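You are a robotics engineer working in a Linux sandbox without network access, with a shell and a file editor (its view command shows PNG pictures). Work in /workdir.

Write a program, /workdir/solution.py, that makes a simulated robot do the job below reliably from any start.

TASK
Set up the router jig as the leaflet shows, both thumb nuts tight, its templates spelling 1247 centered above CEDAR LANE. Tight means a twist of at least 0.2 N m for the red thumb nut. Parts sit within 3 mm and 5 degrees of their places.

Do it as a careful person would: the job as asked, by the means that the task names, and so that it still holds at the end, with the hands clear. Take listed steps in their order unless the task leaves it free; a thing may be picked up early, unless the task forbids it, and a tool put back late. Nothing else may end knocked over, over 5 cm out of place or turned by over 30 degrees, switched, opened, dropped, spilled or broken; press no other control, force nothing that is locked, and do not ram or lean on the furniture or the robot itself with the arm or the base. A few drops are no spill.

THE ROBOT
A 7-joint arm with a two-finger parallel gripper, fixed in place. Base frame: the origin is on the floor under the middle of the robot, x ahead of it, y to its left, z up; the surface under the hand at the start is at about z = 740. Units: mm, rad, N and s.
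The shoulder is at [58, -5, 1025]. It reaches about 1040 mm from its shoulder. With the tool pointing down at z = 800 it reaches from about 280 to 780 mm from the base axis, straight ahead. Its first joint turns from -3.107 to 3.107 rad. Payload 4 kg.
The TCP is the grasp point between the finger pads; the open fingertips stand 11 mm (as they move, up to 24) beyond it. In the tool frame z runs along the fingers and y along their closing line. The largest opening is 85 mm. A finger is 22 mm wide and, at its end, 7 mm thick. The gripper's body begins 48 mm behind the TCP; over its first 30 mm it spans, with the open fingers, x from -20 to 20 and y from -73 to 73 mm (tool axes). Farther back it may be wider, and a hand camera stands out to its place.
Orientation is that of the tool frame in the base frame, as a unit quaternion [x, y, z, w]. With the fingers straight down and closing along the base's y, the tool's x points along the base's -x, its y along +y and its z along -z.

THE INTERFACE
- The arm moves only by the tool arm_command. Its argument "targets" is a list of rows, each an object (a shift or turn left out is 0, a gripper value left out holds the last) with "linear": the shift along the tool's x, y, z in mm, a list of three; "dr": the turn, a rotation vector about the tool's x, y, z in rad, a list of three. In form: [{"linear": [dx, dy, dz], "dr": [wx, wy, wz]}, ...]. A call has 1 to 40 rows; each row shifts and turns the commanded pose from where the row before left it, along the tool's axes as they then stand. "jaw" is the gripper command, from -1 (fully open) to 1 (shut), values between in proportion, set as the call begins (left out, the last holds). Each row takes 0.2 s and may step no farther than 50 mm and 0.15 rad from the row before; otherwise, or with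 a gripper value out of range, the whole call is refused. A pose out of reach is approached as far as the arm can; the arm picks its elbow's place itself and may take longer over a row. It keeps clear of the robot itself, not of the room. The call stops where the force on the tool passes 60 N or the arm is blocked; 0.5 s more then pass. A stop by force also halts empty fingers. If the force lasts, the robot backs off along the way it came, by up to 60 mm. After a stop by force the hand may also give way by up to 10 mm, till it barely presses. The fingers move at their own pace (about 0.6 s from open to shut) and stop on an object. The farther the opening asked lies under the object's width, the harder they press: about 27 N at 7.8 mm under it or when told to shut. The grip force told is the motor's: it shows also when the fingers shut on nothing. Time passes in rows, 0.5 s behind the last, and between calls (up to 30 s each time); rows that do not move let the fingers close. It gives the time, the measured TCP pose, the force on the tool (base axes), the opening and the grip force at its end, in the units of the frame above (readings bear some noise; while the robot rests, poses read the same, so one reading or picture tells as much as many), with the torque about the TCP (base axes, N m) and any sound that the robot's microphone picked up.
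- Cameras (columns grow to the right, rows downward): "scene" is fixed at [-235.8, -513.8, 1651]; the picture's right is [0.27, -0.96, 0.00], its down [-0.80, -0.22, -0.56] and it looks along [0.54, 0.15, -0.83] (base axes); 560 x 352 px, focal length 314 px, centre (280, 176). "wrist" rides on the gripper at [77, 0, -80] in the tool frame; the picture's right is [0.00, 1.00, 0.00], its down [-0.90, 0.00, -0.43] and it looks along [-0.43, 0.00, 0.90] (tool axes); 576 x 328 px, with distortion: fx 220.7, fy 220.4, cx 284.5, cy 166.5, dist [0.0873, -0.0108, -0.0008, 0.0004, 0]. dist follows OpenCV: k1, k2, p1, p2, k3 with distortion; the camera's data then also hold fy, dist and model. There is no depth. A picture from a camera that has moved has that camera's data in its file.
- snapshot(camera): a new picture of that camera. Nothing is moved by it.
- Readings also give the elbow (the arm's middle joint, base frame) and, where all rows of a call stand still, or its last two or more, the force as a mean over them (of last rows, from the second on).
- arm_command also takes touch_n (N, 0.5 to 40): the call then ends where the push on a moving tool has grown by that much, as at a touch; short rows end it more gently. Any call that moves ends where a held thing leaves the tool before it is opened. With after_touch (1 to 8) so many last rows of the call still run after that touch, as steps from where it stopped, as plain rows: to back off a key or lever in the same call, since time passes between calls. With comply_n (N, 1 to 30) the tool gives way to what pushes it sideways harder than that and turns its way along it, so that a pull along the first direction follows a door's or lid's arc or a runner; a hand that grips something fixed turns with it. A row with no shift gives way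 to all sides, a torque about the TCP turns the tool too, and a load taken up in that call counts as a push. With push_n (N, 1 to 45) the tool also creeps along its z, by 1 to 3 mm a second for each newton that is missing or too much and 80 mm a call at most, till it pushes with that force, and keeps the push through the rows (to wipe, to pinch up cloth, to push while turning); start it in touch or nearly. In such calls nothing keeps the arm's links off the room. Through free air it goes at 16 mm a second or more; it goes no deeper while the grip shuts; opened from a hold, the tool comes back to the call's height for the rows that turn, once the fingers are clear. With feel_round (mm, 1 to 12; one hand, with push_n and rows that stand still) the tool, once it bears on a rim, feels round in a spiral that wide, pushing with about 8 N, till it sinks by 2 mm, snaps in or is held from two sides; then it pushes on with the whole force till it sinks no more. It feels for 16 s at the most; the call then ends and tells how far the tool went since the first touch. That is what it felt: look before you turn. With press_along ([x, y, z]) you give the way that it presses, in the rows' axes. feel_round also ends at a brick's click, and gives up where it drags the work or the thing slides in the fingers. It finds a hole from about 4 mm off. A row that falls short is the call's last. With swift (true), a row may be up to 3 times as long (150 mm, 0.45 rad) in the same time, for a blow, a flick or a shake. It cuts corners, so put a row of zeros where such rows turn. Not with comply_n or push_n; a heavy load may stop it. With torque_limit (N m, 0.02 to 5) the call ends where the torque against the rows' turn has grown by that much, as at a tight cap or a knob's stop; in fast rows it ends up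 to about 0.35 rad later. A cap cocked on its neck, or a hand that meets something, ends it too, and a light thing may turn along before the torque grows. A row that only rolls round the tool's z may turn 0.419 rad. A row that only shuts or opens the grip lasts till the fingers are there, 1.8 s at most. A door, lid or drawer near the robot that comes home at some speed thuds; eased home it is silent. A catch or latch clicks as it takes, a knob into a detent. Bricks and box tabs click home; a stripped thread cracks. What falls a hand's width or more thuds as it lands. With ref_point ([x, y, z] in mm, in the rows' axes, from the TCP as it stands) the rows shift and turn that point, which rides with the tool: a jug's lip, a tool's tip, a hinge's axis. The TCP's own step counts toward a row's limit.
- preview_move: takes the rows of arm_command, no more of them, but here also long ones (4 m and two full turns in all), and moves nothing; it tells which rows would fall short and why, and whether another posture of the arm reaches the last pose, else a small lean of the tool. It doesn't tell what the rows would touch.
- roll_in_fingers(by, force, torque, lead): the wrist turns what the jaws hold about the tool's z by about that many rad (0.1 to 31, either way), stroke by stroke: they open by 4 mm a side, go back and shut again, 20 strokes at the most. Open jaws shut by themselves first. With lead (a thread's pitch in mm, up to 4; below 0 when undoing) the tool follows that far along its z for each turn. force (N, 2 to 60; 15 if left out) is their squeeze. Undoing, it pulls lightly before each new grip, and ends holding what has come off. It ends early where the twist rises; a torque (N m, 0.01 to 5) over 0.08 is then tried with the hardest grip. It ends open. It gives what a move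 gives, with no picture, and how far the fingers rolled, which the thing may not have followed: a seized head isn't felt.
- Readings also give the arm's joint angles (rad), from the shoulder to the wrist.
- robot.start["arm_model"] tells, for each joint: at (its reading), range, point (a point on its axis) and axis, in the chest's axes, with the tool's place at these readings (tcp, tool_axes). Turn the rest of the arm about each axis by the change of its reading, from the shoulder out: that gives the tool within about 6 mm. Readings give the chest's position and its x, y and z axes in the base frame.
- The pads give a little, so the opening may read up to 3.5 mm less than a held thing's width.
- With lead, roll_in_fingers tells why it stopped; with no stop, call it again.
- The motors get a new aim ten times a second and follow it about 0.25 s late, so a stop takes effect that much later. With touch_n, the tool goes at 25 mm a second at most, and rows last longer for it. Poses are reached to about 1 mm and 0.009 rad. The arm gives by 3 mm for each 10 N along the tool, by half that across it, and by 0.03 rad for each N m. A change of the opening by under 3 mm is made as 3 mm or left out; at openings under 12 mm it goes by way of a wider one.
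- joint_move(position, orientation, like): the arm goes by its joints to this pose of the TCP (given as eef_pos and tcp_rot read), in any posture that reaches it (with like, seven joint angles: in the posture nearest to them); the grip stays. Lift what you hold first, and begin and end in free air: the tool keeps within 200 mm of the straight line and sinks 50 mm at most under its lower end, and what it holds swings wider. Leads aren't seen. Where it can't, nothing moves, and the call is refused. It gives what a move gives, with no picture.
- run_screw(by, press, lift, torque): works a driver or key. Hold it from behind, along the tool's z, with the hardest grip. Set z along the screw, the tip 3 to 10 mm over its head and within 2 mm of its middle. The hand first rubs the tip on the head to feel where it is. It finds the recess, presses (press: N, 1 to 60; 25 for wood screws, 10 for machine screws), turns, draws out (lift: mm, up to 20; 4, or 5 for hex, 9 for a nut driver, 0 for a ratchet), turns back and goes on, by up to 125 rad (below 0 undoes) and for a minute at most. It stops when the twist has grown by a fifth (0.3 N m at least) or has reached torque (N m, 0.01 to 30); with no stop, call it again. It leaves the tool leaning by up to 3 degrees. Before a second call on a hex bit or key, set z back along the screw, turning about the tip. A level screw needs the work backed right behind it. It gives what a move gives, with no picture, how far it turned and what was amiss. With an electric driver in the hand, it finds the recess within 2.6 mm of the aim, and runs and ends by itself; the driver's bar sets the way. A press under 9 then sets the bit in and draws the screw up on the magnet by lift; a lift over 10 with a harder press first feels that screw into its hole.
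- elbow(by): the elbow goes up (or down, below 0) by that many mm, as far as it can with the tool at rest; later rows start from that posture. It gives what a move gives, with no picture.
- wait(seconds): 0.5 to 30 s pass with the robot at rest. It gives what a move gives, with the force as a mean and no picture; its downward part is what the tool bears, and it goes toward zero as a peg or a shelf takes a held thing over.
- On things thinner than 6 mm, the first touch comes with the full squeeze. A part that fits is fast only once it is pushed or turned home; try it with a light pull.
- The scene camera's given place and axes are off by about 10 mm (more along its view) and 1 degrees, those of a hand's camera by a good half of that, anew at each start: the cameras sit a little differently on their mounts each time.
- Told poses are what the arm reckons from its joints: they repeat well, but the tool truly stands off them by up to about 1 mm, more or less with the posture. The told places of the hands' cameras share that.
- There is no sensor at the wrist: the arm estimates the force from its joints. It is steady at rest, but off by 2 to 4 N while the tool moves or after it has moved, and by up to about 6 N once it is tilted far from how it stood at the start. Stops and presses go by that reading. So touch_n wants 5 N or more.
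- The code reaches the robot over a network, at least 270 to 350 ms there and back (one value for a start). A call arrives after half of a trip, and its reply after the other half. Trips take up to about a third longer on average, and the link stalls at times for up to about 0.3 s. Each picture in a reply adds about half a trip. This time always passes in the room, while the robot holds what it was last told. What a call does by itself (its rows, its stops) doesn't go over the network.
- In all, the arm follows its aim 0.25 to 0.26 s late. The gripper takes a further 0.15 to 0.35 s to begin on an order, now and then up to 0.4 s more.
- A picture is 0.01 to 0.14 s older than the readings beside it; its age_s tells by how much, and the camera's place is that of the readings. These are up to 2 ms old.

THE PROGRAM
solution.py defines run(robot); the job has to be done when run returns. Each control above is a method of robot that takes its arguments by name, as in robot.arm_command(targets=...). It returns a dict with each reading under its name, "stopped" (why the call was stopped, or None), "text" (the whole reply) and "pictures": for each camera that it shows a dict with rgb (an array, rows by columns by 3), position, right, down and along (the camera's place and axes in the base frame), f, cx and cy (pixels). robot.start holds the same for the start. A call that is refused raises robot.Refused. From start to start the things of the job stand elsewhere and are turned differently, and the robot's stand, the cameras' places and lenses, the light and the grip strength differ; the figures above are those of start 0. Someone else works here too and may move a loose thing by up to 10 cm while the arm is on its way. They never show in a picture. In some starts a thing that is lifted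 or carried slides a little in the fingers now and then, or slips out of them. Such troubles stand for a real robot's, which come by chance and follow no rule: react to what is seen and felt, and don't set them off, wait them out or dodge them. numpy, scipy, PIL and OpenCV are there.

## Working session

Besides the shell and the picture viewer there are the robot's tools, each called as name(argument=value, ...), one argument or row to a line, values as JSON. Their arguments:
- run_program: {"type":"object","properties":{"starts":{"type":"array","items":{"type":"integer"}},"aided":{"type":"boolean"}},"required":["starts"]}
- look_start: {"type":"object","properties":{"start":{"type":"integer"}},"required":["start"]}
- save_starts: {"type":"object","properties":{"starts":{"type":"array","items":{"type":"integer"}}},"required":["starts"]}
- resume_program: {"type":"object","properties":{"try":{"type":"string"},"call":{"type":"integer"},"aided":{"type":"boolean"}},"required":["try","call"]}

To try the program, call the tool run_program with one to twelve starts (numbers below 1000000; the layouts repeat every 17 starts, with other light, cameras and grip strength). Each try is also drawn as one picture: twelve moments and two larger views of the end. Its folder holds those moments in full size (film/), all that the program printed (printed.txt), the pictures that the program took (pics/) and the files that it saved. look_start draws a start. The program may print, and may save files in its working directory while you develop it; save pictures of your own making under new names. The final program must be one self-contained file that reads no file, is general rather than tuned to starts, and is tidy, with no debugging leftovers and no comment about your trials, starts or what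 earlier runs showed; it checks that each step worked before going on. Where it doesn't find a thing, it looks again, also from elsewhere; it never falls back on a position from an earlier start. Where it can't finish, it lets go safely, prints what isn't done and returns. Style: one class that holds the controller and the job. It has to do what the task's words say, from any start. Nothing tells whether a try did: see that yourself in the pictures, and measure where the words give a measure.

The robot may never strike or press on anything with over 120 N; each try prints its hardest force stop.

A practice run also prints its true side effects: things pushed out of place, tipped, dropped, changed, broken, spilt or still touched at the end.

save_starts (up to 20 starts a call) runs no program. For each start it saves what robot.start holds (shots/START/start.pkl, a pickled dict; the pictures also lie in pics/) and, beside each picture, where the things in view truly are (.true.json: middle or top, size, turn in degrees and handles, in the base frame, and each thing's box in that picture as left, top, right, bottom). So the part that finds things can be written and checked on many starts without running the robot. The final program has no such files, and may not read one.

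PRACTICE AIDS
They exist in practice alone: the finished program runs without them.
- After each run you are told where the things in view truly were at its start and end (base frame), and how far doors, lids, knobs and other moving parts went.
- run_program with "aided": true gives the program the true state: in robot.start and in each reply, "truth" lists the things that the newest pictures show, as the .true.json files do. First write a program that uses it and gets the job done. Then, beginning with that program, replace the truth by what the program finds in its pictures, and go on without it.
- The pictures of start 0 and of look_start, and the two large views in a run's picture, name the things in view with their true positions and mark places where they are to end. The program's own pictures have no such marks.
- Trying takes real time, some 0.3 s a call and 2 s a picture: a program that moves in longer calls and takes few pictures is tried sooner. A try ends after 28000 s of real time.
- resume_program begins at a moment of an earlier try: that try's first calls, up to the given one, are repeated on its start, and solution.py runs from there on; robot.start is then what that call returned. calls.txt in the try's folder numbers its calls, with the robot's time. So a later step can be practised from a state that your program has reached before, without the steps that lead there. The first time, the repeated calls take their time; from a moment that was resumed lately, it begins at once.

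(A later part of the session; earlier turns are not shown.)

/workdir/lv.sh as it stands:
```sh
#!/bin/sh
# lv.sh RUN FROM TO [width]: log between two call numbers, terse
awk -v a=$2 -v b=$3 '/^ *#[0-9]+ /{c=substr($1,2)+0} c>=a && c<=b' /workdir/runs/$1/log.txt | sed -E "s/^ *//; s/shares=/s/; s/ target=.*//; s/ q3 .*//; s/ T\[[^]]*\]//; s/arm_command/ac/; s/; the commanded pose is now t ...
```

```bash
cd /workdir; ./lv.sh 046_start385 39 165 175 | grep -v "^#.*joint_move" | head -120
```

```text
> refine_mount 
< refine_mount   mount [-1.71 -5.93  7.61] [0.22 0.07 0.18] table 740.62
< fit bed <(483.44 78.17 778.26 y-90.03 t0.01) score=1.00 s[1.   0.   0.45]> 
< find  <wide rail (299.29 78.30 765.87 y90.03 t0.00)> 
#40 148s ac[6]  -> [297.5, 15.9, 840.3] F[0.0, 0.4, -1.7] w85.2
#42 149s ac[1]  -> [297.7, 16.4, 845.8] F[-0.8, -0.5, -1.2] w85.2
#44 165s ac[1]  -> [347.1, 189.4, 840.4] F[0.5, -0.4, 1.3] w85.2
< locate   (0.08 -184.03 -11.86 yaw -180.00 pitch -0.00 roll -0.00)
< plan  <hold=(4.40 0.00 15.43 y-0.00 t168.54) opening=51 depth=8.50 cost=2.69
#46 169s ac[3]  -> [347.6, 190.0, 852.9] F[-1.1, -0.4, 0.0] w85.2
#48 177s ac[4] {jaw: -0.2} -> [299.0, 91.2, 820.9] F[-0.5, 0.1, -0.7] w51.1
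< fit wide rail <(299.69 77.93 766.41 y90.01 t0.01) score=0.91 s[0.91 0.   0.44]> 
#50 179s ac[2] {touch_n: 12.0} -> [299.1, 85.6, 798.4] F[-0.9, 0.4, 0.8] w51.1
#51 181s ac[6] {touch_n: 6.0} -> [300.3, 82.5, 782.3] F[-0.3, -1.3, 0.0] w51.1
#52 183s ac[1] {jaw: 1.0} -> [299.8, 82.5, 782.4] F[-0.1, -1.4, -0.1] w42.7
#53 185s ac[4]  -> [300.1, 82.4, 796.8] F[-1.1, -2.3, -6.0] w42.7
#54 187s ac[8]  -> [424.3, 94.6, 850.8] F[-1.0, -0.4, -7.1] w42.7
#55 189s ac[4] {jaw: -0.11} -> [516.7, 76.6, 851.2] F[-1.0, -2.0, -1.1] w47.5
#56 190s ac[1] {jaw: 1.0} -> [516.7, 76.7, 851.3] F[-1.1, -2.0, -0.6] w0.0
DROP wide rail None (-2.59 -12.76 57.47 yaw -180.00 pitch 0.02 roll -0.02) v 119
FAILED in insert : dropped on purpose
> recover []
> look_around [<wide rail (516.75 72.13 835.31 y90.10 t0.15)>]
#58 198s ac[1] {jaw: -1.0} -> [468.6, 181.0, 1009.5] F[-1.7, -1.0, 0.4] w85.2
< find_fallen_rail  [<wide rail (445.56 122.26 799.13 y90.03 t28.11) score=0.60>] 
#62 231s ac[5]  -> [435.4, -33.6, 863.8] F[-0.3, 0.4, -0.3] w85.2
< find  <wide rail (445.56 122.26 799.13 y90.03 t28.11) score=0.60> 
#66 238s ac[2]  -> [398.0, 230.6, 873.8] F[-0.2, -0.1, -0.8] w85.2
< locate   (-44.12 -39.43 16.64 yaw -179.94 pitch -0.02 roll 18.72)
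< plan  <hold=(0.00 1.03 15.62 y0.00 t177.14) opening=51 depth=5.40 cost=4.84
#71 251s ac[1] {jaw: -0.2} -> [458.6, 122.6, 848.6] F[-1.2, -1.7, -1.2] w51.1
< fit wide rail <(444.52 123.06 794.74 y89.94 t18.72) score=0.88 s[0.88 0.   0.45]> 
#73 253s ac[2] {touch_n: 12.0} -> [452.8, 123.5, 826.2] F[-2.1, -0.7, 0.4] w51.1
#74 255s ac[6] {touch_n: 6.0} -> [448.9, 123.1, 809.3] F[-1.7, -0.9, -1.0] w51.1
#75 257s ac[1] {jaw: 1.0} -> [449.0, 123.0, 809.8] F[-1.6, -0.6, -1.0] w43.9
#76 259s ac[4]  -> [449.9, 122.6, 825.2] F[-1.1, 0.0, -6.7] w43.9
#77 261s ac[5]  -> [482.8, 78.5, 850.8] F[0.1, -0.6, -5.4] w43.9
#78 262s ac[4] {jaw: -0.11} -> [483.9, 78.3, 849.7] F[-0.9, -0.3, -0.7] w47.3
#79 264s ac[1] {jaw: 1.0} -> [483.8, 78.3, 849.6] F[-0.7, -0.5, -1.0] w0.0
DROP wide rail None (0.00 -0.00 55.32 yaw 180.00 pitch 0.00 roll 0.00) v 0
FAILED in insert : dropped on purpose
> recover []
> look_around [<wide rail (483.78 78.43 833.88 y90.16 t0.24)>]
#81 271s ac[1] {jaw: -1.0} -> [436.3, -33.5, 1008.5] F[-0.5, -0.6, -1.4] w85.2
#85 287s ac[5]  -> [435.9, 186.8, 863.6] F[-0.5, -0.2, -0.3] w85.2
< find  <wide rail (482.78 79.41 804.27 y-89.34 t4.63)> 
#89 293s ac[1]  -> [436.1, -32.5, 878.7] F[-1.8, 0.0, -1.3] w85.2
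< locate   (-1.10 -0.66 26.04 yaw 0.80 pitch -4.92 roll 0.01)
< plan  <hold=(0.00 0.00 13.62 y0.00 t180.00) opening=51 depth=8.50 cost=0.94
#94 305s ac[1] {jaw: -0.2} -> [483.0, 84.1, 857.7] F[-1.2, -0.1, -0.3] w51.1
< fit wide rail <(482.85 79.64 804.27 y-89.17 t4.92) score=1.00 s[1.   0.   0.58]> 
#96 308s ac[2] {touch_n: 12.0} -> [482.5, 82.2, 835.0] F[-1.4, 0.7, 0.4] w51.1
#97 310s ac[6] {touch_n: 6.0} -> [483.0, 80.6, 817.3] F[-1.4, 0.9, 0.2] w51.1
#98 312s ac[1] {jaw: 1.0} -> [482.7, 80.7, 817.4] F[-0.6, 0.4, 0.0] w42.7
#99 313s ac[4]  -> [483.3, 81.6, 833.1] F[-0.1, -0.5, -4.9] w42.7
#100 315s ac[6]  -> [483.4, 77.9, 839.7] F[-0.6, -0.2, -5.0] w42.7
< fit wide rail <(483.31 78.38 826.09 y-89.78 t0.51) score=0.78 s[0.78 0.   0.5 ]> 
< check_grip   grip (-0.72 -0.27 -13.50 yaw 0.08 pitch 0.25 roll 0.00) in jig (-0.49 -0.32 47.95 yaw 0.19 pitch 0.42 roll 0.00)
#102 317s ac[3]  -> [484.1, 77.7, 838.9] F[-1.1, -0.1, -5.1] w42.7
#103 319s ac[3]  -> [483.8, 78.0, 839.1] F[-1.8, -1.1, -4.5] w42.7
#104 320s ac[3]  -> [483.7, 77.5, 839.4] F[-0.2, -0.6, -5.0] w42.7
#105 323s ac[15] {touch_n: 6.0} -> [483.7, 77.3, 817.7] F[-0.7, 0.6, -3.0] w42.7
TEXT stopped in row 11: TOUCH
< fit wide rail <(483.91 77.34 804.60 y-90.39 t4.11) score=0.92 s[0.92 0.   0.5 ]> 
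< fit wide rail <(483.65 77.38 804.16 y-90.20 t4.39) score=0.92 s[0.92 0.   0.45]> 
< check_grip   grip (-0.66 -0.23 -13.50 yaw 0.04 pitch -3.35 roll -0.00) in jig (0.49 0.05 25.93 yaw -0.10 pitch -4.57 roll 0.08)
#107 325s ac[7] {touch_n: 6.0} -> [483.5, 77.1, 817.8] F[-0.7, 0.8, -2.9] w42.7
TEXT stopped in row 3: TOUCH
< fit wide rail <(484.10 77.42 804.51 y-90.41 t4.09) score=0.92 s[0.92 0.   0.5 ]> 
< fit wide rail <(484.02 77.46 804.12 y-90.35 t4.21) score=0.95 s[0.95 0.   0.41]> 
< check_grip   grip (-0.77 -0.13 -13.51 yaw -0.04 pitch -3.76 roll 0.00) in jig (0.41 -0.03 26.03 yaw -0.18 pitch -4.24 roll 0.17)
> feel_round [2]
#109 343s ac[10] {push_n: 10, feel_round: 2, press_along: [-0.008482375065018206, 0.002840795422718361, 0.9999599887968632]} -> [483.0, 75.1, 817.3] F[-0.4, -0.1, 4.1] w42.7
TEXT mean force: [-1.33, 0.64, 5.12] | the tool went since the first touch: [-1.0, -1.8, -0.4]
< fit wide rail <(482.83 76.00 804.33 y-89.54 t4.19) score=0.97 s[0.97 0.   0.54]> 
< fit wide rail <(482.82 75.98 803.48 y-89.56 t4.64) score=0.97 s[0.97 0.   0.45]> 
< check_grip   grip (-0.85 -0.26 -13.51 yaw 0.09 pitch -5.12 roll -0.01) in jig (2.12 -0.69 25.54 yaw 0.43 pitch -4.71 roll 0.08)
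> feel_round [2]
#111 361s ac[10] {push_n: 10, feel_round: 2, press_along: [0.007067986104095252, 0.0014344030672619012, 0.9999739926919463]} -> [483.0, 72.7, 816.9] F[1.2, 0.2, 4.3] w42.7
TEXT mean force: [-0.7, 0.35, 5.21] | the tool went since the first touch: [0.2, -2.4, -0.2]
< fit wide rail <(483.05 73.56 804.72 y-91.03 t4.26) score=0.97 s[0.97 0.   0.5 ]> 
< fit wide rail <(483.06 73.48 803.50 y-91.07 t4.98) score=0.97 s[0.97 0.   0.48]> 
< check_grip   grip (-0.91 -0.24 -13.52 yaw 0.06 pitch -5.61 roll -0.00) in jig (4.40 -0.58 25.14 yaw -1.08 pitch -4.96 roll 0.32)
> feel_round [3]
#113 378s ac[10] {push_n: 10, feel_round: 3, press_along: [0.01136986465780388, 0.005544909365135884, 0.9999199868778478]} -> [486.9, 74.2, 816.5] F[-1.0, 3.8, 4.6] w42.7
TEXT mean force: [-0.55, 0.28, 4.99] | the tool went since the first touch: [3.7, 1.3, -0.4]
< fit wide rail <(486.79 74.96 804.33 y-89.39 t4.22) score=0.94 s[0.94 0.   0.46]> 
< fit wide rail <(486.78 74.94 802.92 y-89.40 t4.73) score=0.94 s[0.94 0.   0.44]> 
< check_grip   grip (-0.96 -0.21 -13.52 yaw 0.01 pitch -5.25 roll -0.00) in jig (2.93 3.24 24.73 yaw 0.69 pitch -4.92 roll 0.00)
> feel_round [4]
#115 396s ac[10] {push_n: 10, feel_round: 4, press_along: [0.005657482260352212, 3.200838619718321e-05, 0.9999839958069012]} -> [486.3, 73.1, 816.2] F[2.1, 0.8, 5.1] w42.7
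TEXT mean force: [-0.01, 1.21, 5.76] | the tool went since the first touch: [-0.2, -1.2, -0.3]
< fit wide rail <(486.14 73.67 804.42 y-90.07 t4.34) score=0.97 s[0.97 0.   0.46]> 
< fit wide rail <(486.28 73.52 802.58 y-90.20 t5.19) score=0.92 s[0.92 0.   0.38]> 
< check_grip   grip (-0.90 -0.21 -13.51 yaw 0.03 pitch -5.67 roll -0.00) in jig (4.07 2.71 24.44 yaw -0.13 pitch -5.26 roll 0.24)
#117 400s ac[13]  -> [482.0, 76.4, 851.8] F[-1.5, -1.1, -6.6] w42.7
< fit wide rail <(481.49 78.27 838.85 y-90.09 t1.16) score=0.56 s[0.56 0.   0.39]> 
< fit wide rail <(481.56 78.27 838.11 y-90.15 t1.28) score=0.56 s[0.56 0.   0.34]> 
< check_grip   grip (-0.93 -0.22 -13.52 yaw 0.07 pitch -6.11 roll -0.01) in jig (-0.32 -1.76 60.16 yaw -0.12 pitch -1.16 roll -0.41)
FAILED in insert : it does not go onto its pegs
> recover []
> set_aside []
#119 401s ac[1]  -> [481.6, 76.3, 864.1] F[-1.3, 0.6, -4.9] w42.7
#121 412s ac[5]  -> [298.8, 80.2, 799.5] F[-1.7, -1.6, -5.7] w42.7
#122 415s ac[15] {touch_n: 6.0} -> [299.6, 79.9, 778.1] F[-1.8, -1.5, -5.1] w42.7
TEXT stopped in row 11: TOUCH
#123 416s ac[1] {jaw: -0.18} -> [299.9, 80.2, 777.1] F[-1.1, -0.5, -0.8] w50.4
#124 418s ac[4]  -> [299.6, 82.8, 817.7] F[0.9, -1.3, -0.2] w50.4
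< release  <wide rail (299.85 77.58 764.75 y90.23 t0.21)> 
< set_aside  <wide rail (299.85 77.58 764.75 y90.23 t0.21)> 
> check_jig []
#125 420s ac[4]  -> [299.3, 83.3, 861.4] F[-1.2, -0.9, 0.2] w50.4
#127 426s ac[1] {jaw: -1.0} -> [420.0, 76.6, 992.9] F[0.1, -0.2, -0.6] w85.2
< find_bed  [1.09, (480.00 80.00 778.00 y-90.00 t0.00)] 
< fit bed <(483.82 78.59 778.96 y-90.01 t0.02) score=0.99 s[0.99 0.   0.46]> 
< fit bed <(483.81 78.59 778.97 y-90.01 t0.02) score=0.99 s[0.99 0.   0.45]> 
< fit bed <(483.43 78.14 778.18 y-90.00 t0.00) score=1.00 s[1.   0.   0.43]> 
< check_jig   jig (483.44 78.17 778.26 yaw -90.03 pitch -0.01 roll -0.00)
< find  <wide rail (299.85 77.58 764.75 y90.23 t0.21)> 
#142 480s ac[1]  -> [347.4, 189.4, 839.3] F[-0.2, 0.4, -0.4] w85.2
```

```bash
cd /workdir; cat sv.py | head -20; python3 sv.py 2 046_start385:86 046_start385:88 046_start385:90 046_start385:106 046_start385:128 046_start385:130
```

```text
"""sv.py run:call ... : the first wrist pictures at or after these calls"""
import sys
from show import *
from harness import records
import glob
ims=[];C={}
for a in sys.argv[2:]:
    run,n=a.split(':'); run=glob.glob('runs/%s_start%s'%tuple(run.split('_')))[0]; n=int(n)
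    if run not in C: C[run]=(records(run),int(open(run+'/log.txt').read().split('#')[1].split()[0])-1)
    R,first=C[run]
    while R[n-first][0]!='snapshot': n+=1
    im=np.ascontiguousarray(np.array(R[n-first][2]['pictures']['wrist']['rgb'])[:,:,::-1]); im=(255*(im/255)**0.75).astype(np.uint8)
    cv2.putText(im,'%s %d'%(run[14:],n),(5,22),0,0.7,(0,255,255),2); ims.append(im)
sheet(ims,int(sys.argv[1]),'v/a.png')Traceback (most recent call last):
  File "/workdir/sv.py", line 8, in <module>
    run,n=a.split(':'); run=glob.glob('runs/%s_start%s'%tuple(run.split('_')))[0]; n=int(n)
                            ~~~~~~~~~~~~~~~~~~~~~~~~~~~~~~~~~~~~~~~~~~~~~~~~~~^^^
IndexError: list index out of range
```

View /workdir/v/a.png

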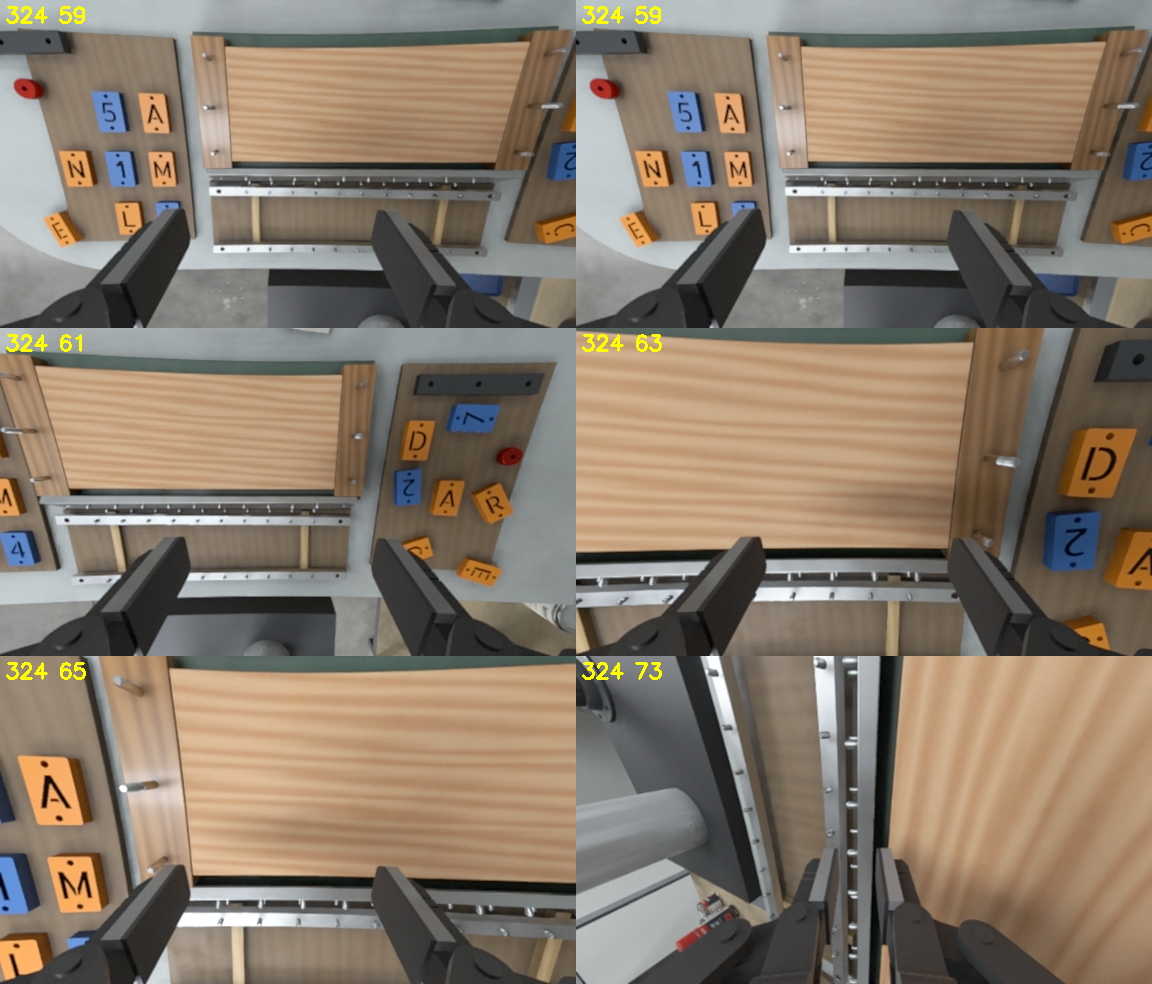

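```bash
cd /workdir; python3 sv.py 2 046_385:86 046_385:88 046_385:90 046_385:106 046_385:128 046_385:130
```

```text
(no output)
```

View /workdir/v/a.png

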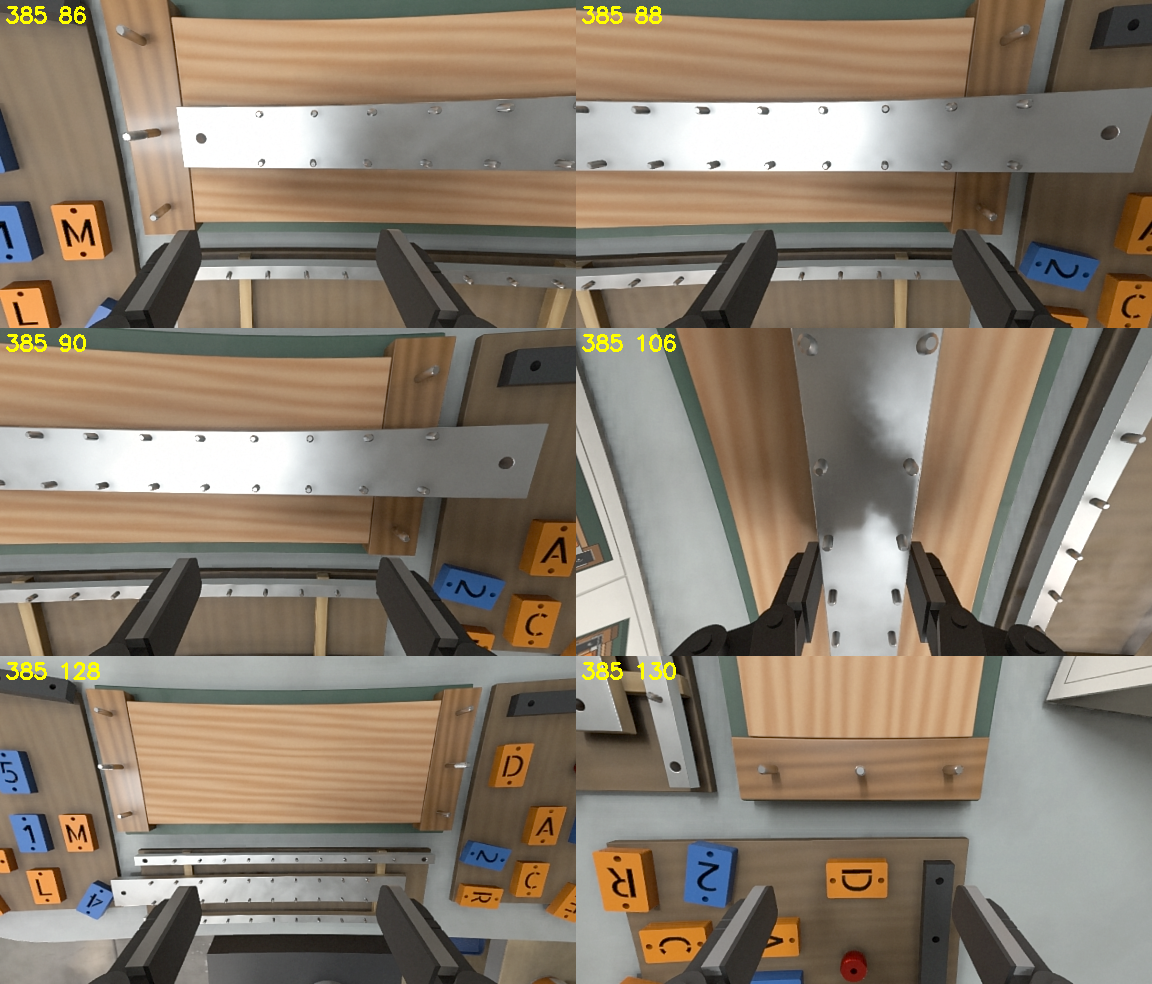

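```bash
cd /workdir; cat src/c_vision.py
```

```text
    # ------------------------------------------------------------------------------------ pictures

    def view_of(self, picture, opening=None):
        """A picture with its lens and pose; one from the hand also knows the tool's pose and opening."""
        told = frame(picture["position"], squared_up([picture[k] for k in ("right", "down", "along")]))
        lens = (picture["f"], picture.get("fy", picture["f"]), picture["cx"], picture["cy"])
        image = cv2.GaussianBlur(np.minimum(np.asarray(picture["rgb"], np.float32) * self.balance, 255), (0, 0), 0.5)
        tool = None if opening is None else told @ inverse(self.mount)
        return Record(image=image, lens=lens, dist=picture.get("dist", np.zeros(5)), told=told, tool=tool,
                      opening=opening, stray=np.eye(4))

    def set_balance(self, view):
        """Take the commonest colour in a view, that of the bench, as grey from now on."""
        pixels = cv2.blur(view.image, (5, 5))[::4, ::4].reshape(-1, 3)
        hues = np.log(pixels[(pixels.min(1) > 20) & (pixels.max(1) < 245)])
        hues -= hues.mean(1, keepdims=True)
        cast = np.zeros(3)
        for scale in np.geomspace(0.2, 0.04, 12):
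            cast = np.average(hues, 0, np.exp(-0.5 * (norm(hues - cast) / scale) ** 2))
        balance = self.balance * np.exp(-cast)
        balance = np.float32(balance / balance.min())
        view.image, self.balance = np.minimum(view.image * balance / self.balance, 255), balance
        return view

    def eye(self, view):
        return view.told if view.tool is None else view.told @ self.mount_error @ view.stray

    def project(self, view, points, eye=None):
        local = carry(inverse(self.eye(view) if eye is None else eye), points)
        x, y = np.moveaxis(np.clip(local[..., :2] / np.maximum(local[..., 2:], 1e-3), -1.6, 1.6), -1, 0)
        k1, k2, p1, p2, k3 = view.dist
        fx, fy, cx, cy = view.lens
        r = x * x + y * y
        gain = 1 + r * (k1 + r * (k2 + r * k3))
        return np.stack([fx * (x * gain + 2 * p1 * x * y + p2 * (r + 2 * x * x)) + cx,
                         fy * (y * gain + p1 * (r + 2 * y * y) + 2 * p2 * x * y) + cy], -1)

    def in_sight(self, view, points):
        """Which points lie in the picture and are not hidden by the hand."""
        pixels = self.project(view, points)
        seen = np.all((pixels > 2) & (pixels < np.array(view.image.shape[1::-1]) - 3), -1)
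        if view.tool is not None:
            eye = (self.mount @ self.mount_error)[:3, 3]
            rays = (carry(inverse(view.tool), points) - eye + 1e-9).astype(np.float32)
            slack = 0.0 if self.calibrated else 8.0
            for low, high in hand_boxes(view.opening):
                a, b = (low - slack - eye) / rays, (high + slack - eye) / rays
                enter, leave = np.minimum(a, b).max(-1), np.maximum(a, b).min(-1)
                seen &= (enter > leave) | (enter > 1) | (leave < 0)
        return seen

    @staticmethod
    def sample(view, pixels):
        where = pixels.astype(np.float32).reshape(-1, pixels.shape[-2], 2)
        colours = cv2.remap(view.image, where, None, cv2.INTER_CUBIC, borderMode=cv2.BORDER_REPLICATE)
        return np.maximum(colours, 0).reshape(*pixels.shape[:-1], 3)

    def colours(self, view, points):
        """The colours that the view shows at a grid of points, and which of them are in sight."""
        return self.sample(view, self.project(view, points)), self.in_sight(view, points)

    # ------------------------------------------------------------------------------- fitting edges

    def match_edges(self, kind, pose, view, reach):
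        """Find a thing's edges within reach pixels of where the pose puts them.

        Gives each edge's offset in pixels, how far to trust it, and how a small twist of the thing or of
        the camera would move it.
        """
        def pixel(local):
            return self.project(view, carry(pose, local))

        form, to_eye = SHAPES[kind], inverse(self.eye(view)) @ pose
        edges = edges_in_view(kind, inverse(to_eye)[:3, 3], pose)
        for margin in (-1.5, 1.5):
            edges = edges[self.in_sight(view, carry(pose, edges[:, :3] + margin * edges[:, 3:6]))]
        if not len(edges):
            return np.zeros((0, 15))
        points, normals, sort = edges[:, :3], edges[:, 3:6], edges[:, 6]
        centres = pixel(points)
        slopes = np.stack([pixel(points + 0.01 * axis) - centres for axis in np.eye(3)], -1) / 0.01
        along = np.einsum("nij,nj->ni", slopes, np.cross((0, 0, 1.0), normals))
        along /= np.maximum(norm(along), 1e-9)[:, None]
        across = along[:, ::-1] * (1, -1)
        across *= np.sign(np.einsum("ni,nij,nj->n", across, slopes, normals))[:, None]
        gains = np.einsum("ni,nij->nj", across, slopes)

        # Where the wall below a rim shows, the top stands out by being brighter; a sliver of wall blurs the edge.
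        wall = np.where((sort == RIM) & (points[:, 2] == 0), -gains[:, 2] * form.thick, 0)
        peg_tint = form.tint if on_edge(pose) and kind in RAILS else np.array(form.peg_tint)
        tint = np.select([(sort == PEG)[:, None, None], ((sort == HOLE) | (wall > 3))[:, None, None]],
                         [peg_tint, form.wall_tint], form.tint)
        steps = np.arange(-reach - 1, reach + 1.01, 0.25)
        line = centres[:, None] + across[:, None] * steps[:, None]
        width = np.where(sort == RIM, 1.2, 0.4)[:, None, None] * along[:, None]
        profile = sum(self.sample(view, line + k * width) for k in (-1, 0, 1)) / 3
        fall = np.einsum("nsc,nkc->nsk", profile[:, :-4] - profile[:, 4:], tint).max(-1)
        steps = steps[2:-2]
        peaks = (fall[:, 1:-1] >= fall[:, :-2]) & (fall[:, 1:-1] > fall[:, 2:])
        merit = np.where(peaks, fall[:, 1:-1], 0) * np.exp(-0.5 * (steps[1:-1] / reach) ** 2)
        best, each = merit.argmax(1) + 1, np.arange(len(points))
        before, top, after = (fall[each, best + k] for k in (-1, 0, 1))
        offset = steps[best] + 0.125 * (before - after) / np.minimum(before - 2 * top + after, -1e-6)
        strength = np.where(merit.max(1) > 1.0, top, 0.0)
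        trust = strength ** 2 / (strength ** 2 + 36) * np.select([sort == HOLE, wall > 3, wall > 0.4], [20, 2, .2], 5)
        seen_gains = gains @ to_eye[:3, :3].T
        return np.c_[np.where(strength > 0, offset, 9.0), trust, sort, gains, np.cross(points, gains),
                     -seen_gains, -np.cross(carry(to_eye, points), seen_gains)]

    def fit(self, kind, pose, views, reaches=(5, 3, 2, 1.5), spread=(20, 20, 5, .3, .3, .5)):
        """Fit a thing to its edges in the views; spread is how far each of its six freedoms may be off.

        Each sort of edge may also seem swollen or shrunk. Gives the pose, the share of each sort of edge
        that agrees with it, as a score the share of the outline in the worst view, and the last linear system.
        """
        start, stiffness = pose, 1 / np.square([*spread, .3, .3, .3])
        for reach in reaches:
            matches = [self.match_edges(kind, pose, view, reach) for view in views]
            found = np.vstack(matches)
            if len(found) < 12:
                return Record(pose=pose, shares=np.zeros(3), score=0.0, sure=False, match=0.0)
            offset, trust, sorts = found[:, 0], found[:, 1], found[:, 2:3] == (RIM, HOLE, PEG)
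            slopes = np.c_[found[:, 3:9], sorts]
            gone = inverse(start) @ pose
            gone, step = np.r_[gone[:3, 3], turn_of(gone), 0, 0, 0], np.zeros(9)
            for scale in np.geomspace(reach, max(0.35, reach / 6), 6):
                weight = trust / (1 + ((offset - slopes @ step) / scale) ** 2) ** 2
                system = (slopes.T * weight) @ slopes + np.diag(stiffness)
                step = np.linalg.solve(system, (slopes.T * weight) @ offset - stiffness * gone)
            pose = pose @ frame(step[:3], step[3:6])
        rest = offset - slopes @ step
        agree, outline = np.abs(rest) < 0.7, sorts[:, RIM if SHAPES[kind].faces else PEG]
        sources = np.repeat(np.arange(len(views)), [len(match) for match in matches])
        outlines = [outline & (sources == k) for k in range(len(views))]
        scores = [agree[some].mean() for some in outlines if some.sum() > 9]
        shares, score = agree @ sorts.astype(float) / np.maximum(sorts.sum(0), 1), min(scores, default=0.0)
        return Record(pose=pose, shares=shares, score=score, sure=score > 0.45 or shares[HOLE] > 0.75,
                      match=np.mean(np.exp(-2 * rest ** 2)), rest=rest, weight=weight, slopes=slopes,
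                      camera_slopes=found[:, 9:], system=system, sources=sources)

    def fit_nut(self, middle, views):
        """Fit a nut that stands, leans or lies on its rim."""
        lies = [(0, 0), *product((np.pi / 4, np.pi / 2), np.arange(8) * np.pi / 4)]
        fits = [self.fit("thumb nut", flat(*middle, yaw) @ frame(turn=(0, tilt, 0)) @ flat(z=THICK / 2), views,
                         (10, 6, 4, 3, 2, 1.5), (20, 20, 10, .2, .2, .01)) for tilt, yaw in lies]
        return max(fits, key=lambda fitted: fitted.match + 0.05 * fitted.pose[2, 2])

    def on_its_head(self, pose, views):
        """Whether a nut that seems to stand shows a collar, which is lit otherwise than the shoulder round it."""
        rings = carry(pose, [ring((0, 0), radius, 24)[0] for radius in (5.7, 10.3)])
        light = np.log([self.colours(view, rings)[0].sum(-1) + 10 for view in views])
        return pose[2, 2] > 0.85 and np.abs(light[:, 0] - light[:, 1]).mean() > 0.2

    def measure(self, kind, pose, views):
        """Fit a part that lies by itself; it is taken to lie level unless a slope fits clearly better."""
        reaches, even, margin = (8, 6, 4, 3, 2, 1.5), flat(*pose[:3, 3], yaw_of(pose)), 0.05
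        if kind == "thumb nut":
            rough = self.fit_nut(carry(pose, (0, 0, -THICK / 2)), views)
            margin += 0.15 * (pose[2, 3] > self.jig[2, 3] + STUD_TOP)  # a stud in its hole is misleading
        else:
            starts = [(pose, .2)] + [(even @ roll, .0003) for roll in ROLLS]
            rough = max((self.fit(kind, start, views, reaches, (20, 20, 10, free, .2, .3)) for start, free in starts),
                        key=lambda fitted: fitted.match)
        pose, level = levelled(kind, rough.pose)
        sloped = self.fit(kind, pose, views, (2, 1.5), (5, 5, 5, *np.where(level[::-1], .0003, .1), .1))
        even = self.fit(kind, even, views, reaches, (20, 20, 10, .0003, .0003, .3))
        fitted = sloped if sloped.match > even.match + margin else even
        if kind == "thumb nut" and self.on_its_head(fitted.pose, views):
            fitted.pose = fitted.pose @ frame((0, 0, -NUT_HEIGHT), (np.pi, 0, 0))
        return fitted

    # ------------------------------------------------------------------------------- finding parts

    def plan_view(self, view, height, pixel=1.0):
        """The level plane at that height as the view shows it: its points, colours and what is in sight."""
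        eye = self.eye(view)
        above = eye[2, 3] - height
        middle = eye[:2, 3] + eye[:2, 2] * 0.5 * above
        span = np.arange(-1.25 * above, 1.25 * above, pixel)
        points = grid(middle[0] + span, middle[1] + span, height)
        seen = self.in_sight(view, points[::3, ::3]).astype(np.uint8)
        seen = cv2.erode(np.kron(seen, np.ones((3, 3), np.uint8))[:len(span), :len(span)], np.ones((5, 5)))
        return Record(points=points, image=self.sample(view, self.project(view, points)), seen=seen > 0)

    @staticmethod
    def find_holes(kind, plan, least):
        """Round dark spots that may be holes in such a part."""
        smooth, radius = cv2.GaussianBlur(plan.image, (0, 0), 0.8), SHAPES[kind].bore
        light = lightness(kind, smooth) + 6
        shifts = np.round(ring((0, 0), radius + 1.7, 8)[0][:, :2]).astype(int)
        around = np.sort([np.roll(light, shift, (0, 1)) for shift in shifts], 0)[1]
        depth = np.where(plan.seen, 1 - cv2.GaussianBlur(light, (0, 0), radius / 2.5) / around, 0)
        rows, columns = np.nonzero((depth > least) & (depth == cv2.dilate(depth, np.ones((7, 7)))))
        colours = np.median([smooth[(rows + r) % len(light), (columns + c) % len(light)] for r, c in shifts], 0)
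        return plan.points[rows, columns][has_colour(kind, colours.reshape(-1, 3))]

    @staticmethod
    def hole_pairs(spots, kind, slack):
        """The level poses that put a part's two end holes on two of the spots."""
        first, last = np.array(SHAPES[kind].holes, float)[[0, -1]]
        gaps = norm(spots[:, None] - spots[None])
        own = np.arctan2(*(last - first)[::-1])
        return [flat(*(spots[i] + spots[j]) / 2, np.arctan2(*(spots[j] - spots[i])[1::-1]) - own)
                for i, j in np.argwhere(np.triu(np.abs(gaps - norm(last - first)) < slack))]

    def colour_share(self, kind, pose, views):
        """How much of a line along a part's top has the part's colour in the views."""
        reach = SHAPES[kind].size[0] / 2 - 3
        line = carry(pose, grid(np.linspace(-reach, reach, 40), [16.0 * (kind in TEMPLATES)]))
        right = np.concatenate([has_colour(kind, colours[seen]) for colours, seen in
                                (self.colours(view, line) for view in views)])
        return right.sum() / max(len(right), 1)

    def signs_of(self, kind):
        if kind == "back":
            return [sign for sign in GLYPHS if sign in self.lost]
        return [sign for sign in GLYPHS if sign.isdigit() == (kind == "digit")]

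    def read_glyph(self, kind, pose, view):
        """The sign on a template: how well it matches, the sign, and the template's upright pose."""
        colours, seen = self.colours(view, carry(pose, FACE_POINTS * (-1 if kind == "back" else 1, 1, 1)))
        if seen.mean() < 0.7:
            return 0.0, None, pose
        light = lightness(kind, colours)
        face = (light / (cv2.blur(cv2.dilate(light, np.ones((13, 13))), (13, 13)) + 1))[seen]
        face = (face - face.mean()) / (face.std() + 1e-6)
        readings = [(float(np.mean(face * (model[seen] - model[seen].mean())) / model[seen].std()), sign, pose @ turn)
                    for sign in self.signs_of(kind)
                    for model, turn in ((FACES[sign], np.eye(4)), (FACES[sign][::-1, ::-1], HALF_TURN))]
        return max(readings, key=lambda reading: reading[0])

    def find_templates(self, view, plan):
        found = []
        for kind in filter(self.signs_of, TEMPLATES):
            guesses = [self.read_glyph(kind, pose, view)
                       for pose in self.hole_pairs(self.find_holes(kind, plan, 0.15), kind, 8)]
            for (match, _, guess), tilt in product(sorted(guesses, key=lambda guess: -guess[0]), (0, .35, -.35)):
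                if match > 0.3 + abs(tilt) / 2 and all(norm(guess[:2, 3] - other.pose[:2, 3]) > 25 for other in found):
                    fitted = self.fit(kind, guess @ frame(turn=(0, tilt, 0)), [view], (4, 4, 3, 2, 1.5),
                                      (20, 20, 12, .3, .3, .5))
                    match, sign, pose = self.read_glyph(kind, fitted.pose, view)
                    if match > 0.75 and fitted.score > 0.4:
                        found.append(Record(kind=kind, sign=sign, pose=pose, score=match, view=view))
        return found

    def find_strips(self, kinds, views, plans):
        """The rails or clamp bars in the views, found by their end holes and tried by their edges."""
        form, spots = SHAPES[kinds[0]], []
        for view, plan in zip(views, plans):
            spots += [Record(place=place, view=view, off=norm(place - self.eye(view)[:3, 3]))
                      for place in self.find_holes(kinds[0], plan, 0.3)]
        spots = [spot for spot in spots if not any(other.off < spot.off and other.view is not spot.view
                                                   and norm(other.place - spot.place) < 6 for other in spots)]
        found, reach = [], form.holes[-1][0]
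        for guess in self.hole_pairs(np.reshape([spot.place for spot in spots], (-1, 3)), kinds[0], reach / 6):
            ends = [min(spots, key=lambda spot: norm(spot.place - end)).view
                    for end in carry(guess, [(-reach, 0, 0), (reach, 0, 0)])]
            ends = ends[:1] if ends[0] is ends[1] else ends
            if self.colour_share(kinds[0], guess, ends) < 0.8:
                continue
            for kind in kinds:
                fitted = self.fit(kind, guess, ends, (5, 4, 3, 2, 1.5), (20, 20, 20, .1, .15, .5))
                if kind == "clamp bar" and fitted.shares[HOLE] > 0.6:
                    fitted = self.measure(kind, fitted.pose, ends)
                least = (.5, .65, .4) if kind in RAILS else (.7, .85, 0)
                if np.all(np.r_[fitted.score, fitted.shares[HOLE:]] >= least):
                    found.append(Record(kind=kind, sign=None, pose=fitted.pose, score=fitted.shares.sum()))
        return found

    def pin_rows(self, view, near):
        """The likeliest rows of pins in a view that lie about as the pose does; their spacing tells their height."""
        plan, way, eye = self.plan_view(view, self.jig[2, 3]), near[:2, 0], self.eye(view)[:3, 3]
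        smooth = cv2.GaussianBlur(plan.image, (0, 0), 1.0)
        before, after = (smooth - np.roll(smooth, np.round(side * way[::-1]).astype(int), (0, 1)) for side in (-6, 6))
        speck = np.sqrt(np.maximum(before * after, 0).sum(-1)) * plan.seen
        spots = np.argwhere((speck > 6) & (speck == cv2.dilate(speck, np.ones((9, 9)))))[:, ::-1]
        steps = (spots[None] - spots[:, None]) / 4
        i, k = np.nonzero((np.abs(norm(steps) / PIN_PITCH - 1) < 0.17) & (steps @ way > 0.93 * norm(steps)))
        counts = np.add.outer(np.arange(-5, 1), np.arange(19) / 2)[..., None]
        rows = (spots[i, None, None] + counts * steps[i, k, None, None]).reshape(-1, 19, 2)
        x, y = np.clip(rows + 0.5, 0, len(speck) - 1).astype(int).T
        strength, poses = np.log(cv2.dilate(speck, np.ones((5, 5)))[y, x] + 3), []
        for row in rows[np.argsort(-np.tanh(strength[::2] - np.median(strength[1::2], 0)).mean(0))[:300]]:
            middle, step = plan.points[0, 0] + (*row[9], 0), row[2] - row[0]
            pose = flat(*eye + (middle - eye) * PIN_PITCH / norm(step), np.arctan2(step[1], step[0]))
            if norm((inverse(near) @ pose)[:2, 3] / (100, 200)) < 1:
                poses += [pose] * all(norm((inverse(other) @ pose)[1:3, 3] / (1, 3)) > 6 for other in poses)
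        return poses[:5]

    def find_fallen_rail(self, part, views):
        """Near where a rail was, the best find of one that has rolled but shows a row of pins; as a list."""
        def best(starts):
            return max((self.fit(part.kind, start, views, (4, 3, 2, 1.5), (10, 10, 10, .3, .1, .1))
                        for start in starts), key=lambda fitted: fitted.match)

        found = []
        for row in (row for view in views for row in self.pin_rows(view, part.pose)):
            rough = best(row @ frame(turn=(roll, 0, 0)) @ flat(0, -y, -PIN_HEIGHT / 2)
                         for roll, y in product(np.arange(-4, 5) * 0.45, set(SHAPES[part.kind].pegs[:, 1])))
            fitted = best(rough.pose @ flat(count * PIN_PITCH) for count in range(-2, 3))
            rail = Record(kind=part.kind, sign=None, pose=fitted.pose, score=fitted.match)
            resting = corners_of(rail)[:, 2].min() < self.jig[2, 3] + DOWEL_TOP
            if rail.score > 0.45 and resting and gap(rail.pose, part.pose) > 4:
                found += [rail] * (not any(self.alike(rail, other) for other in self.loose + self.placed))
        return sorted(found, key=lambda rail: -rail.score)[:1]

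    def find_nuts(self, view, plan):
        mask = np.uint8(has_colour("thumb nut", plan.image) & plan.seen)
        _, _, boxes, middles = cv2.connectedComponentsWithStats(cv2.morphologyEx(mask, cv2.MORPH_OPEN, np.ones((5, 5))))
        found = []
        for box, middle in zip(boxes[1:], middles[1:]):
            if 250 < box[4] < 1500:
                fitted = self.fit_nut(plan.points[0, 0] + (*middle, 0), [view])
                if fitted.score > 0.6:
                    found.append(Record(kind="thumb nut", sign=None, pose=fitted.pose, score=fitted.match))
        return found

    def find_parts(self, views, levels):
        """The parts in the views whose tops lie near one of the levels, the best find for each."""
        found, kept = [], []
        for level in levels:
            plans = [self.plan_view(view, level) for view in views]
            if self.count(self.placed, RAILS) < 3:
                found += self.find_strips(RAILS, views, plans)
            for view, plan in zip(views, plans):
                found += self.find_templates(view, plan) + self.find_nuts(view, plan)
                found += self.find_strips(("clamp bar",), [view], [plan])
        for part in sorted(found, key=lambda part: -part.score):
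            if 5 < part.pose[2, 3] - self.table < 90 and not any(self.alike(part, other) for other in kept):
                kept.append(Record(kind=part.kind, sign=part.sign, pose=levelled(part.kind, part.pose)[0]))
        return kept

    @staticmethod
    def alike(part, other):
        """Whether two finds may be of one thing."""
        kin = any(part.kind in kinds and other.kind in kinds for kinds in (RAILS, TEMPLATES, [part.kind]))
        offset, depth = carry(inverse(other.pose), part.pose[:3, 3]), 8 if part.kind in RAILS else 30
        return kin and np.all(np.abs(offset) < (*np.divide(SHAPES[other.kind].size, 2) + 2, depth))

    @staticmethod
    def count(parts, kinds):
        return sum(part.kind in kinds for part in parts)

    def find_bed(self, view):
        """The bed's rough pose and how well it matches: a broad board of light wood on a green base."""
        span = np.arange(-1000, 1000, 5.0)
        colours, seen = self.colours(view, grid(span, span, TABLE_Z + JIG_HEIGHT))
        red, green, blue = np.moveaxis(colours * seen[..., None], -1, 0)
        wood = np.clip((red - blue) / np.median(view.image) - 0.2, 0, 0.3) / 0.3 * (green > 0.55 * red)
        base = np.clip((green - red) / (green + red + 10) - 0.04, 0, 0.06) / 0.06
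        near = np.hypot(*np.meshgrid(span, span)) < 850
        best = (-1.0, None)
        for yaw in np.radians(np.arange(0, 180, 3)):
            x, y = np.abs(np.moveaxis(carry(flat(yaw=-yaw), grid(span[148:253], span[148:253])), -1, 0))[:2]
            board, beside = (x < 222) & (y < 70), (x < 240) & (y < 105) & ((x > 228) | (y > 80))
            board, beside = (np.float32(mask / mask.sum()) for mask in (board, beside))
            match = (cv2.filter2D(wood, -1, board - beside) + cv2.filter2D(base, -1, beside)) * near
            row, column = np.unravel_index(match.argmax(), match.shape)
            if match[row, column] > best[0]:
                best = (match[row, column], flat(span[column], span[row], TABLE_Z + JIG_HEIGHT, yaw))
        match, pose = best
        return match, pose if pose[:2, 1] @ pose[:2, 3] > 0 else pose @ HALF_TURN

    # --------------------------------------------------------------------- calibrating the camera

    def calibrate(self, views):
        """Find how the hand camera truly sits, from templates that are seen from several sides."""
        groups = []
        for view in views:
            for part in self.find_templates(view, self.plan_view(view, self.table + MAT_HEIGHT + THICK)):
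                group = next((g for g in groups if g[0].sign == part.sign and gap(g[0].pose, part.pose) < 55), None)
                groups.append([part]) if group is None else group.append(part)
        groups = [group for group in groups if len(group) > 2]
        if len(groups) < 4:
            raise Failed("too few templates are in sight to calibrate the camera")
        in_camera = [[(part.view.told, carry(inverse(self.eye(part.view)), holes_of(part))) for part in group]
                     for group in groups]

        def scatter(error):
            mount_error = frame(error[:3], error[3:] / 200)
            places = [np.array([carry(told @ mount_error, holes) for told, holes in finds]) for finds in in_camera]
            return np.concatenate([(place - np.median(place, 0)).ravel() for place in places] + [error / 30])

        error = least_squares(scatter, np.zeros(6), loss="soft_l1").x
        firsts = [inverse(self.eye(group[0].view)) @ group[0].pose for group in groups]
        self.mount_error, self.calibrated = frame(error[:3], error[3:] / 200), True
        marks = [Record(kind=group[0].kind, pose=self.eye(group[0].view) @ first,
                        views=[part.view for part in group]) for group, first in zip(groups, firsts)]
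        self.refine_mount(marks, (6, 4, 3), (3, 2), (2, 1.5))
        self.table = np.median([mark.pose[2, 3] for mark in marks]) - MAT_HEIGHT - THICK
        return marks

    def refine_mount(self, marks, *rounds):
        """Fit the camera's mount and the marks' poses to all their edges at once.

        Each view may also stray a little by itself, as the arm never stands just where it reckons.
        """
        views = list({id(view): view for mark in marks for view in mark.views}.values())
        stiffness = 1 / np.square([10, 10, 10, .05, .05, .05] + [.2, .2, .2, .0006, .0006, .0006] * len(views))
        for reaches in rounds:
            strays = np.ravel([np.zeros(6)] + [np.r_[view.stray[:3, 3], turn_of(view.stray)] for view in views])
            system, pull = np.diag(stiffness), -stiffness * strays
            fits = [self.fit(mark.kind, mark.pose, mark.views, reaches) for mark in marks]
            for mark, fitted in zip(marks, fits):
                mark.pose = fitted.pose
                if fitted.score > 0.3:
                    shares = np.array([[True] + [view is other for other in views] for view in mark.views])
                    slopes = (shares[fitted.sources, :, None] * fitted.camera_slopes[:, None]).reshape(-1, len(pull))
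                    shared = (slopes.T * fitted.weight) @ fitted.slopes
                    system += (slopes.T * fitted.weight) @ slopes - shared @ np.linalg.solve(fitted.system, shared.T)
                    pull += (slopes.T * fitted.weight) @ fitted.rest
            steps = [frame(step[:3], step[3:]) for step in np.linalg.solve(system, pull).reshape(-1, 6)]
            self.mount_error = self.mount_error @ steps[0]
            for view, step in zip(views, steps[1:]):
                view.stray = view.stray @ step
        if np.median([fitted.shares[HOLE] for fitted in fits]) < 0.75:
            raise Failed("the views do not agree on how the camera sits")
```

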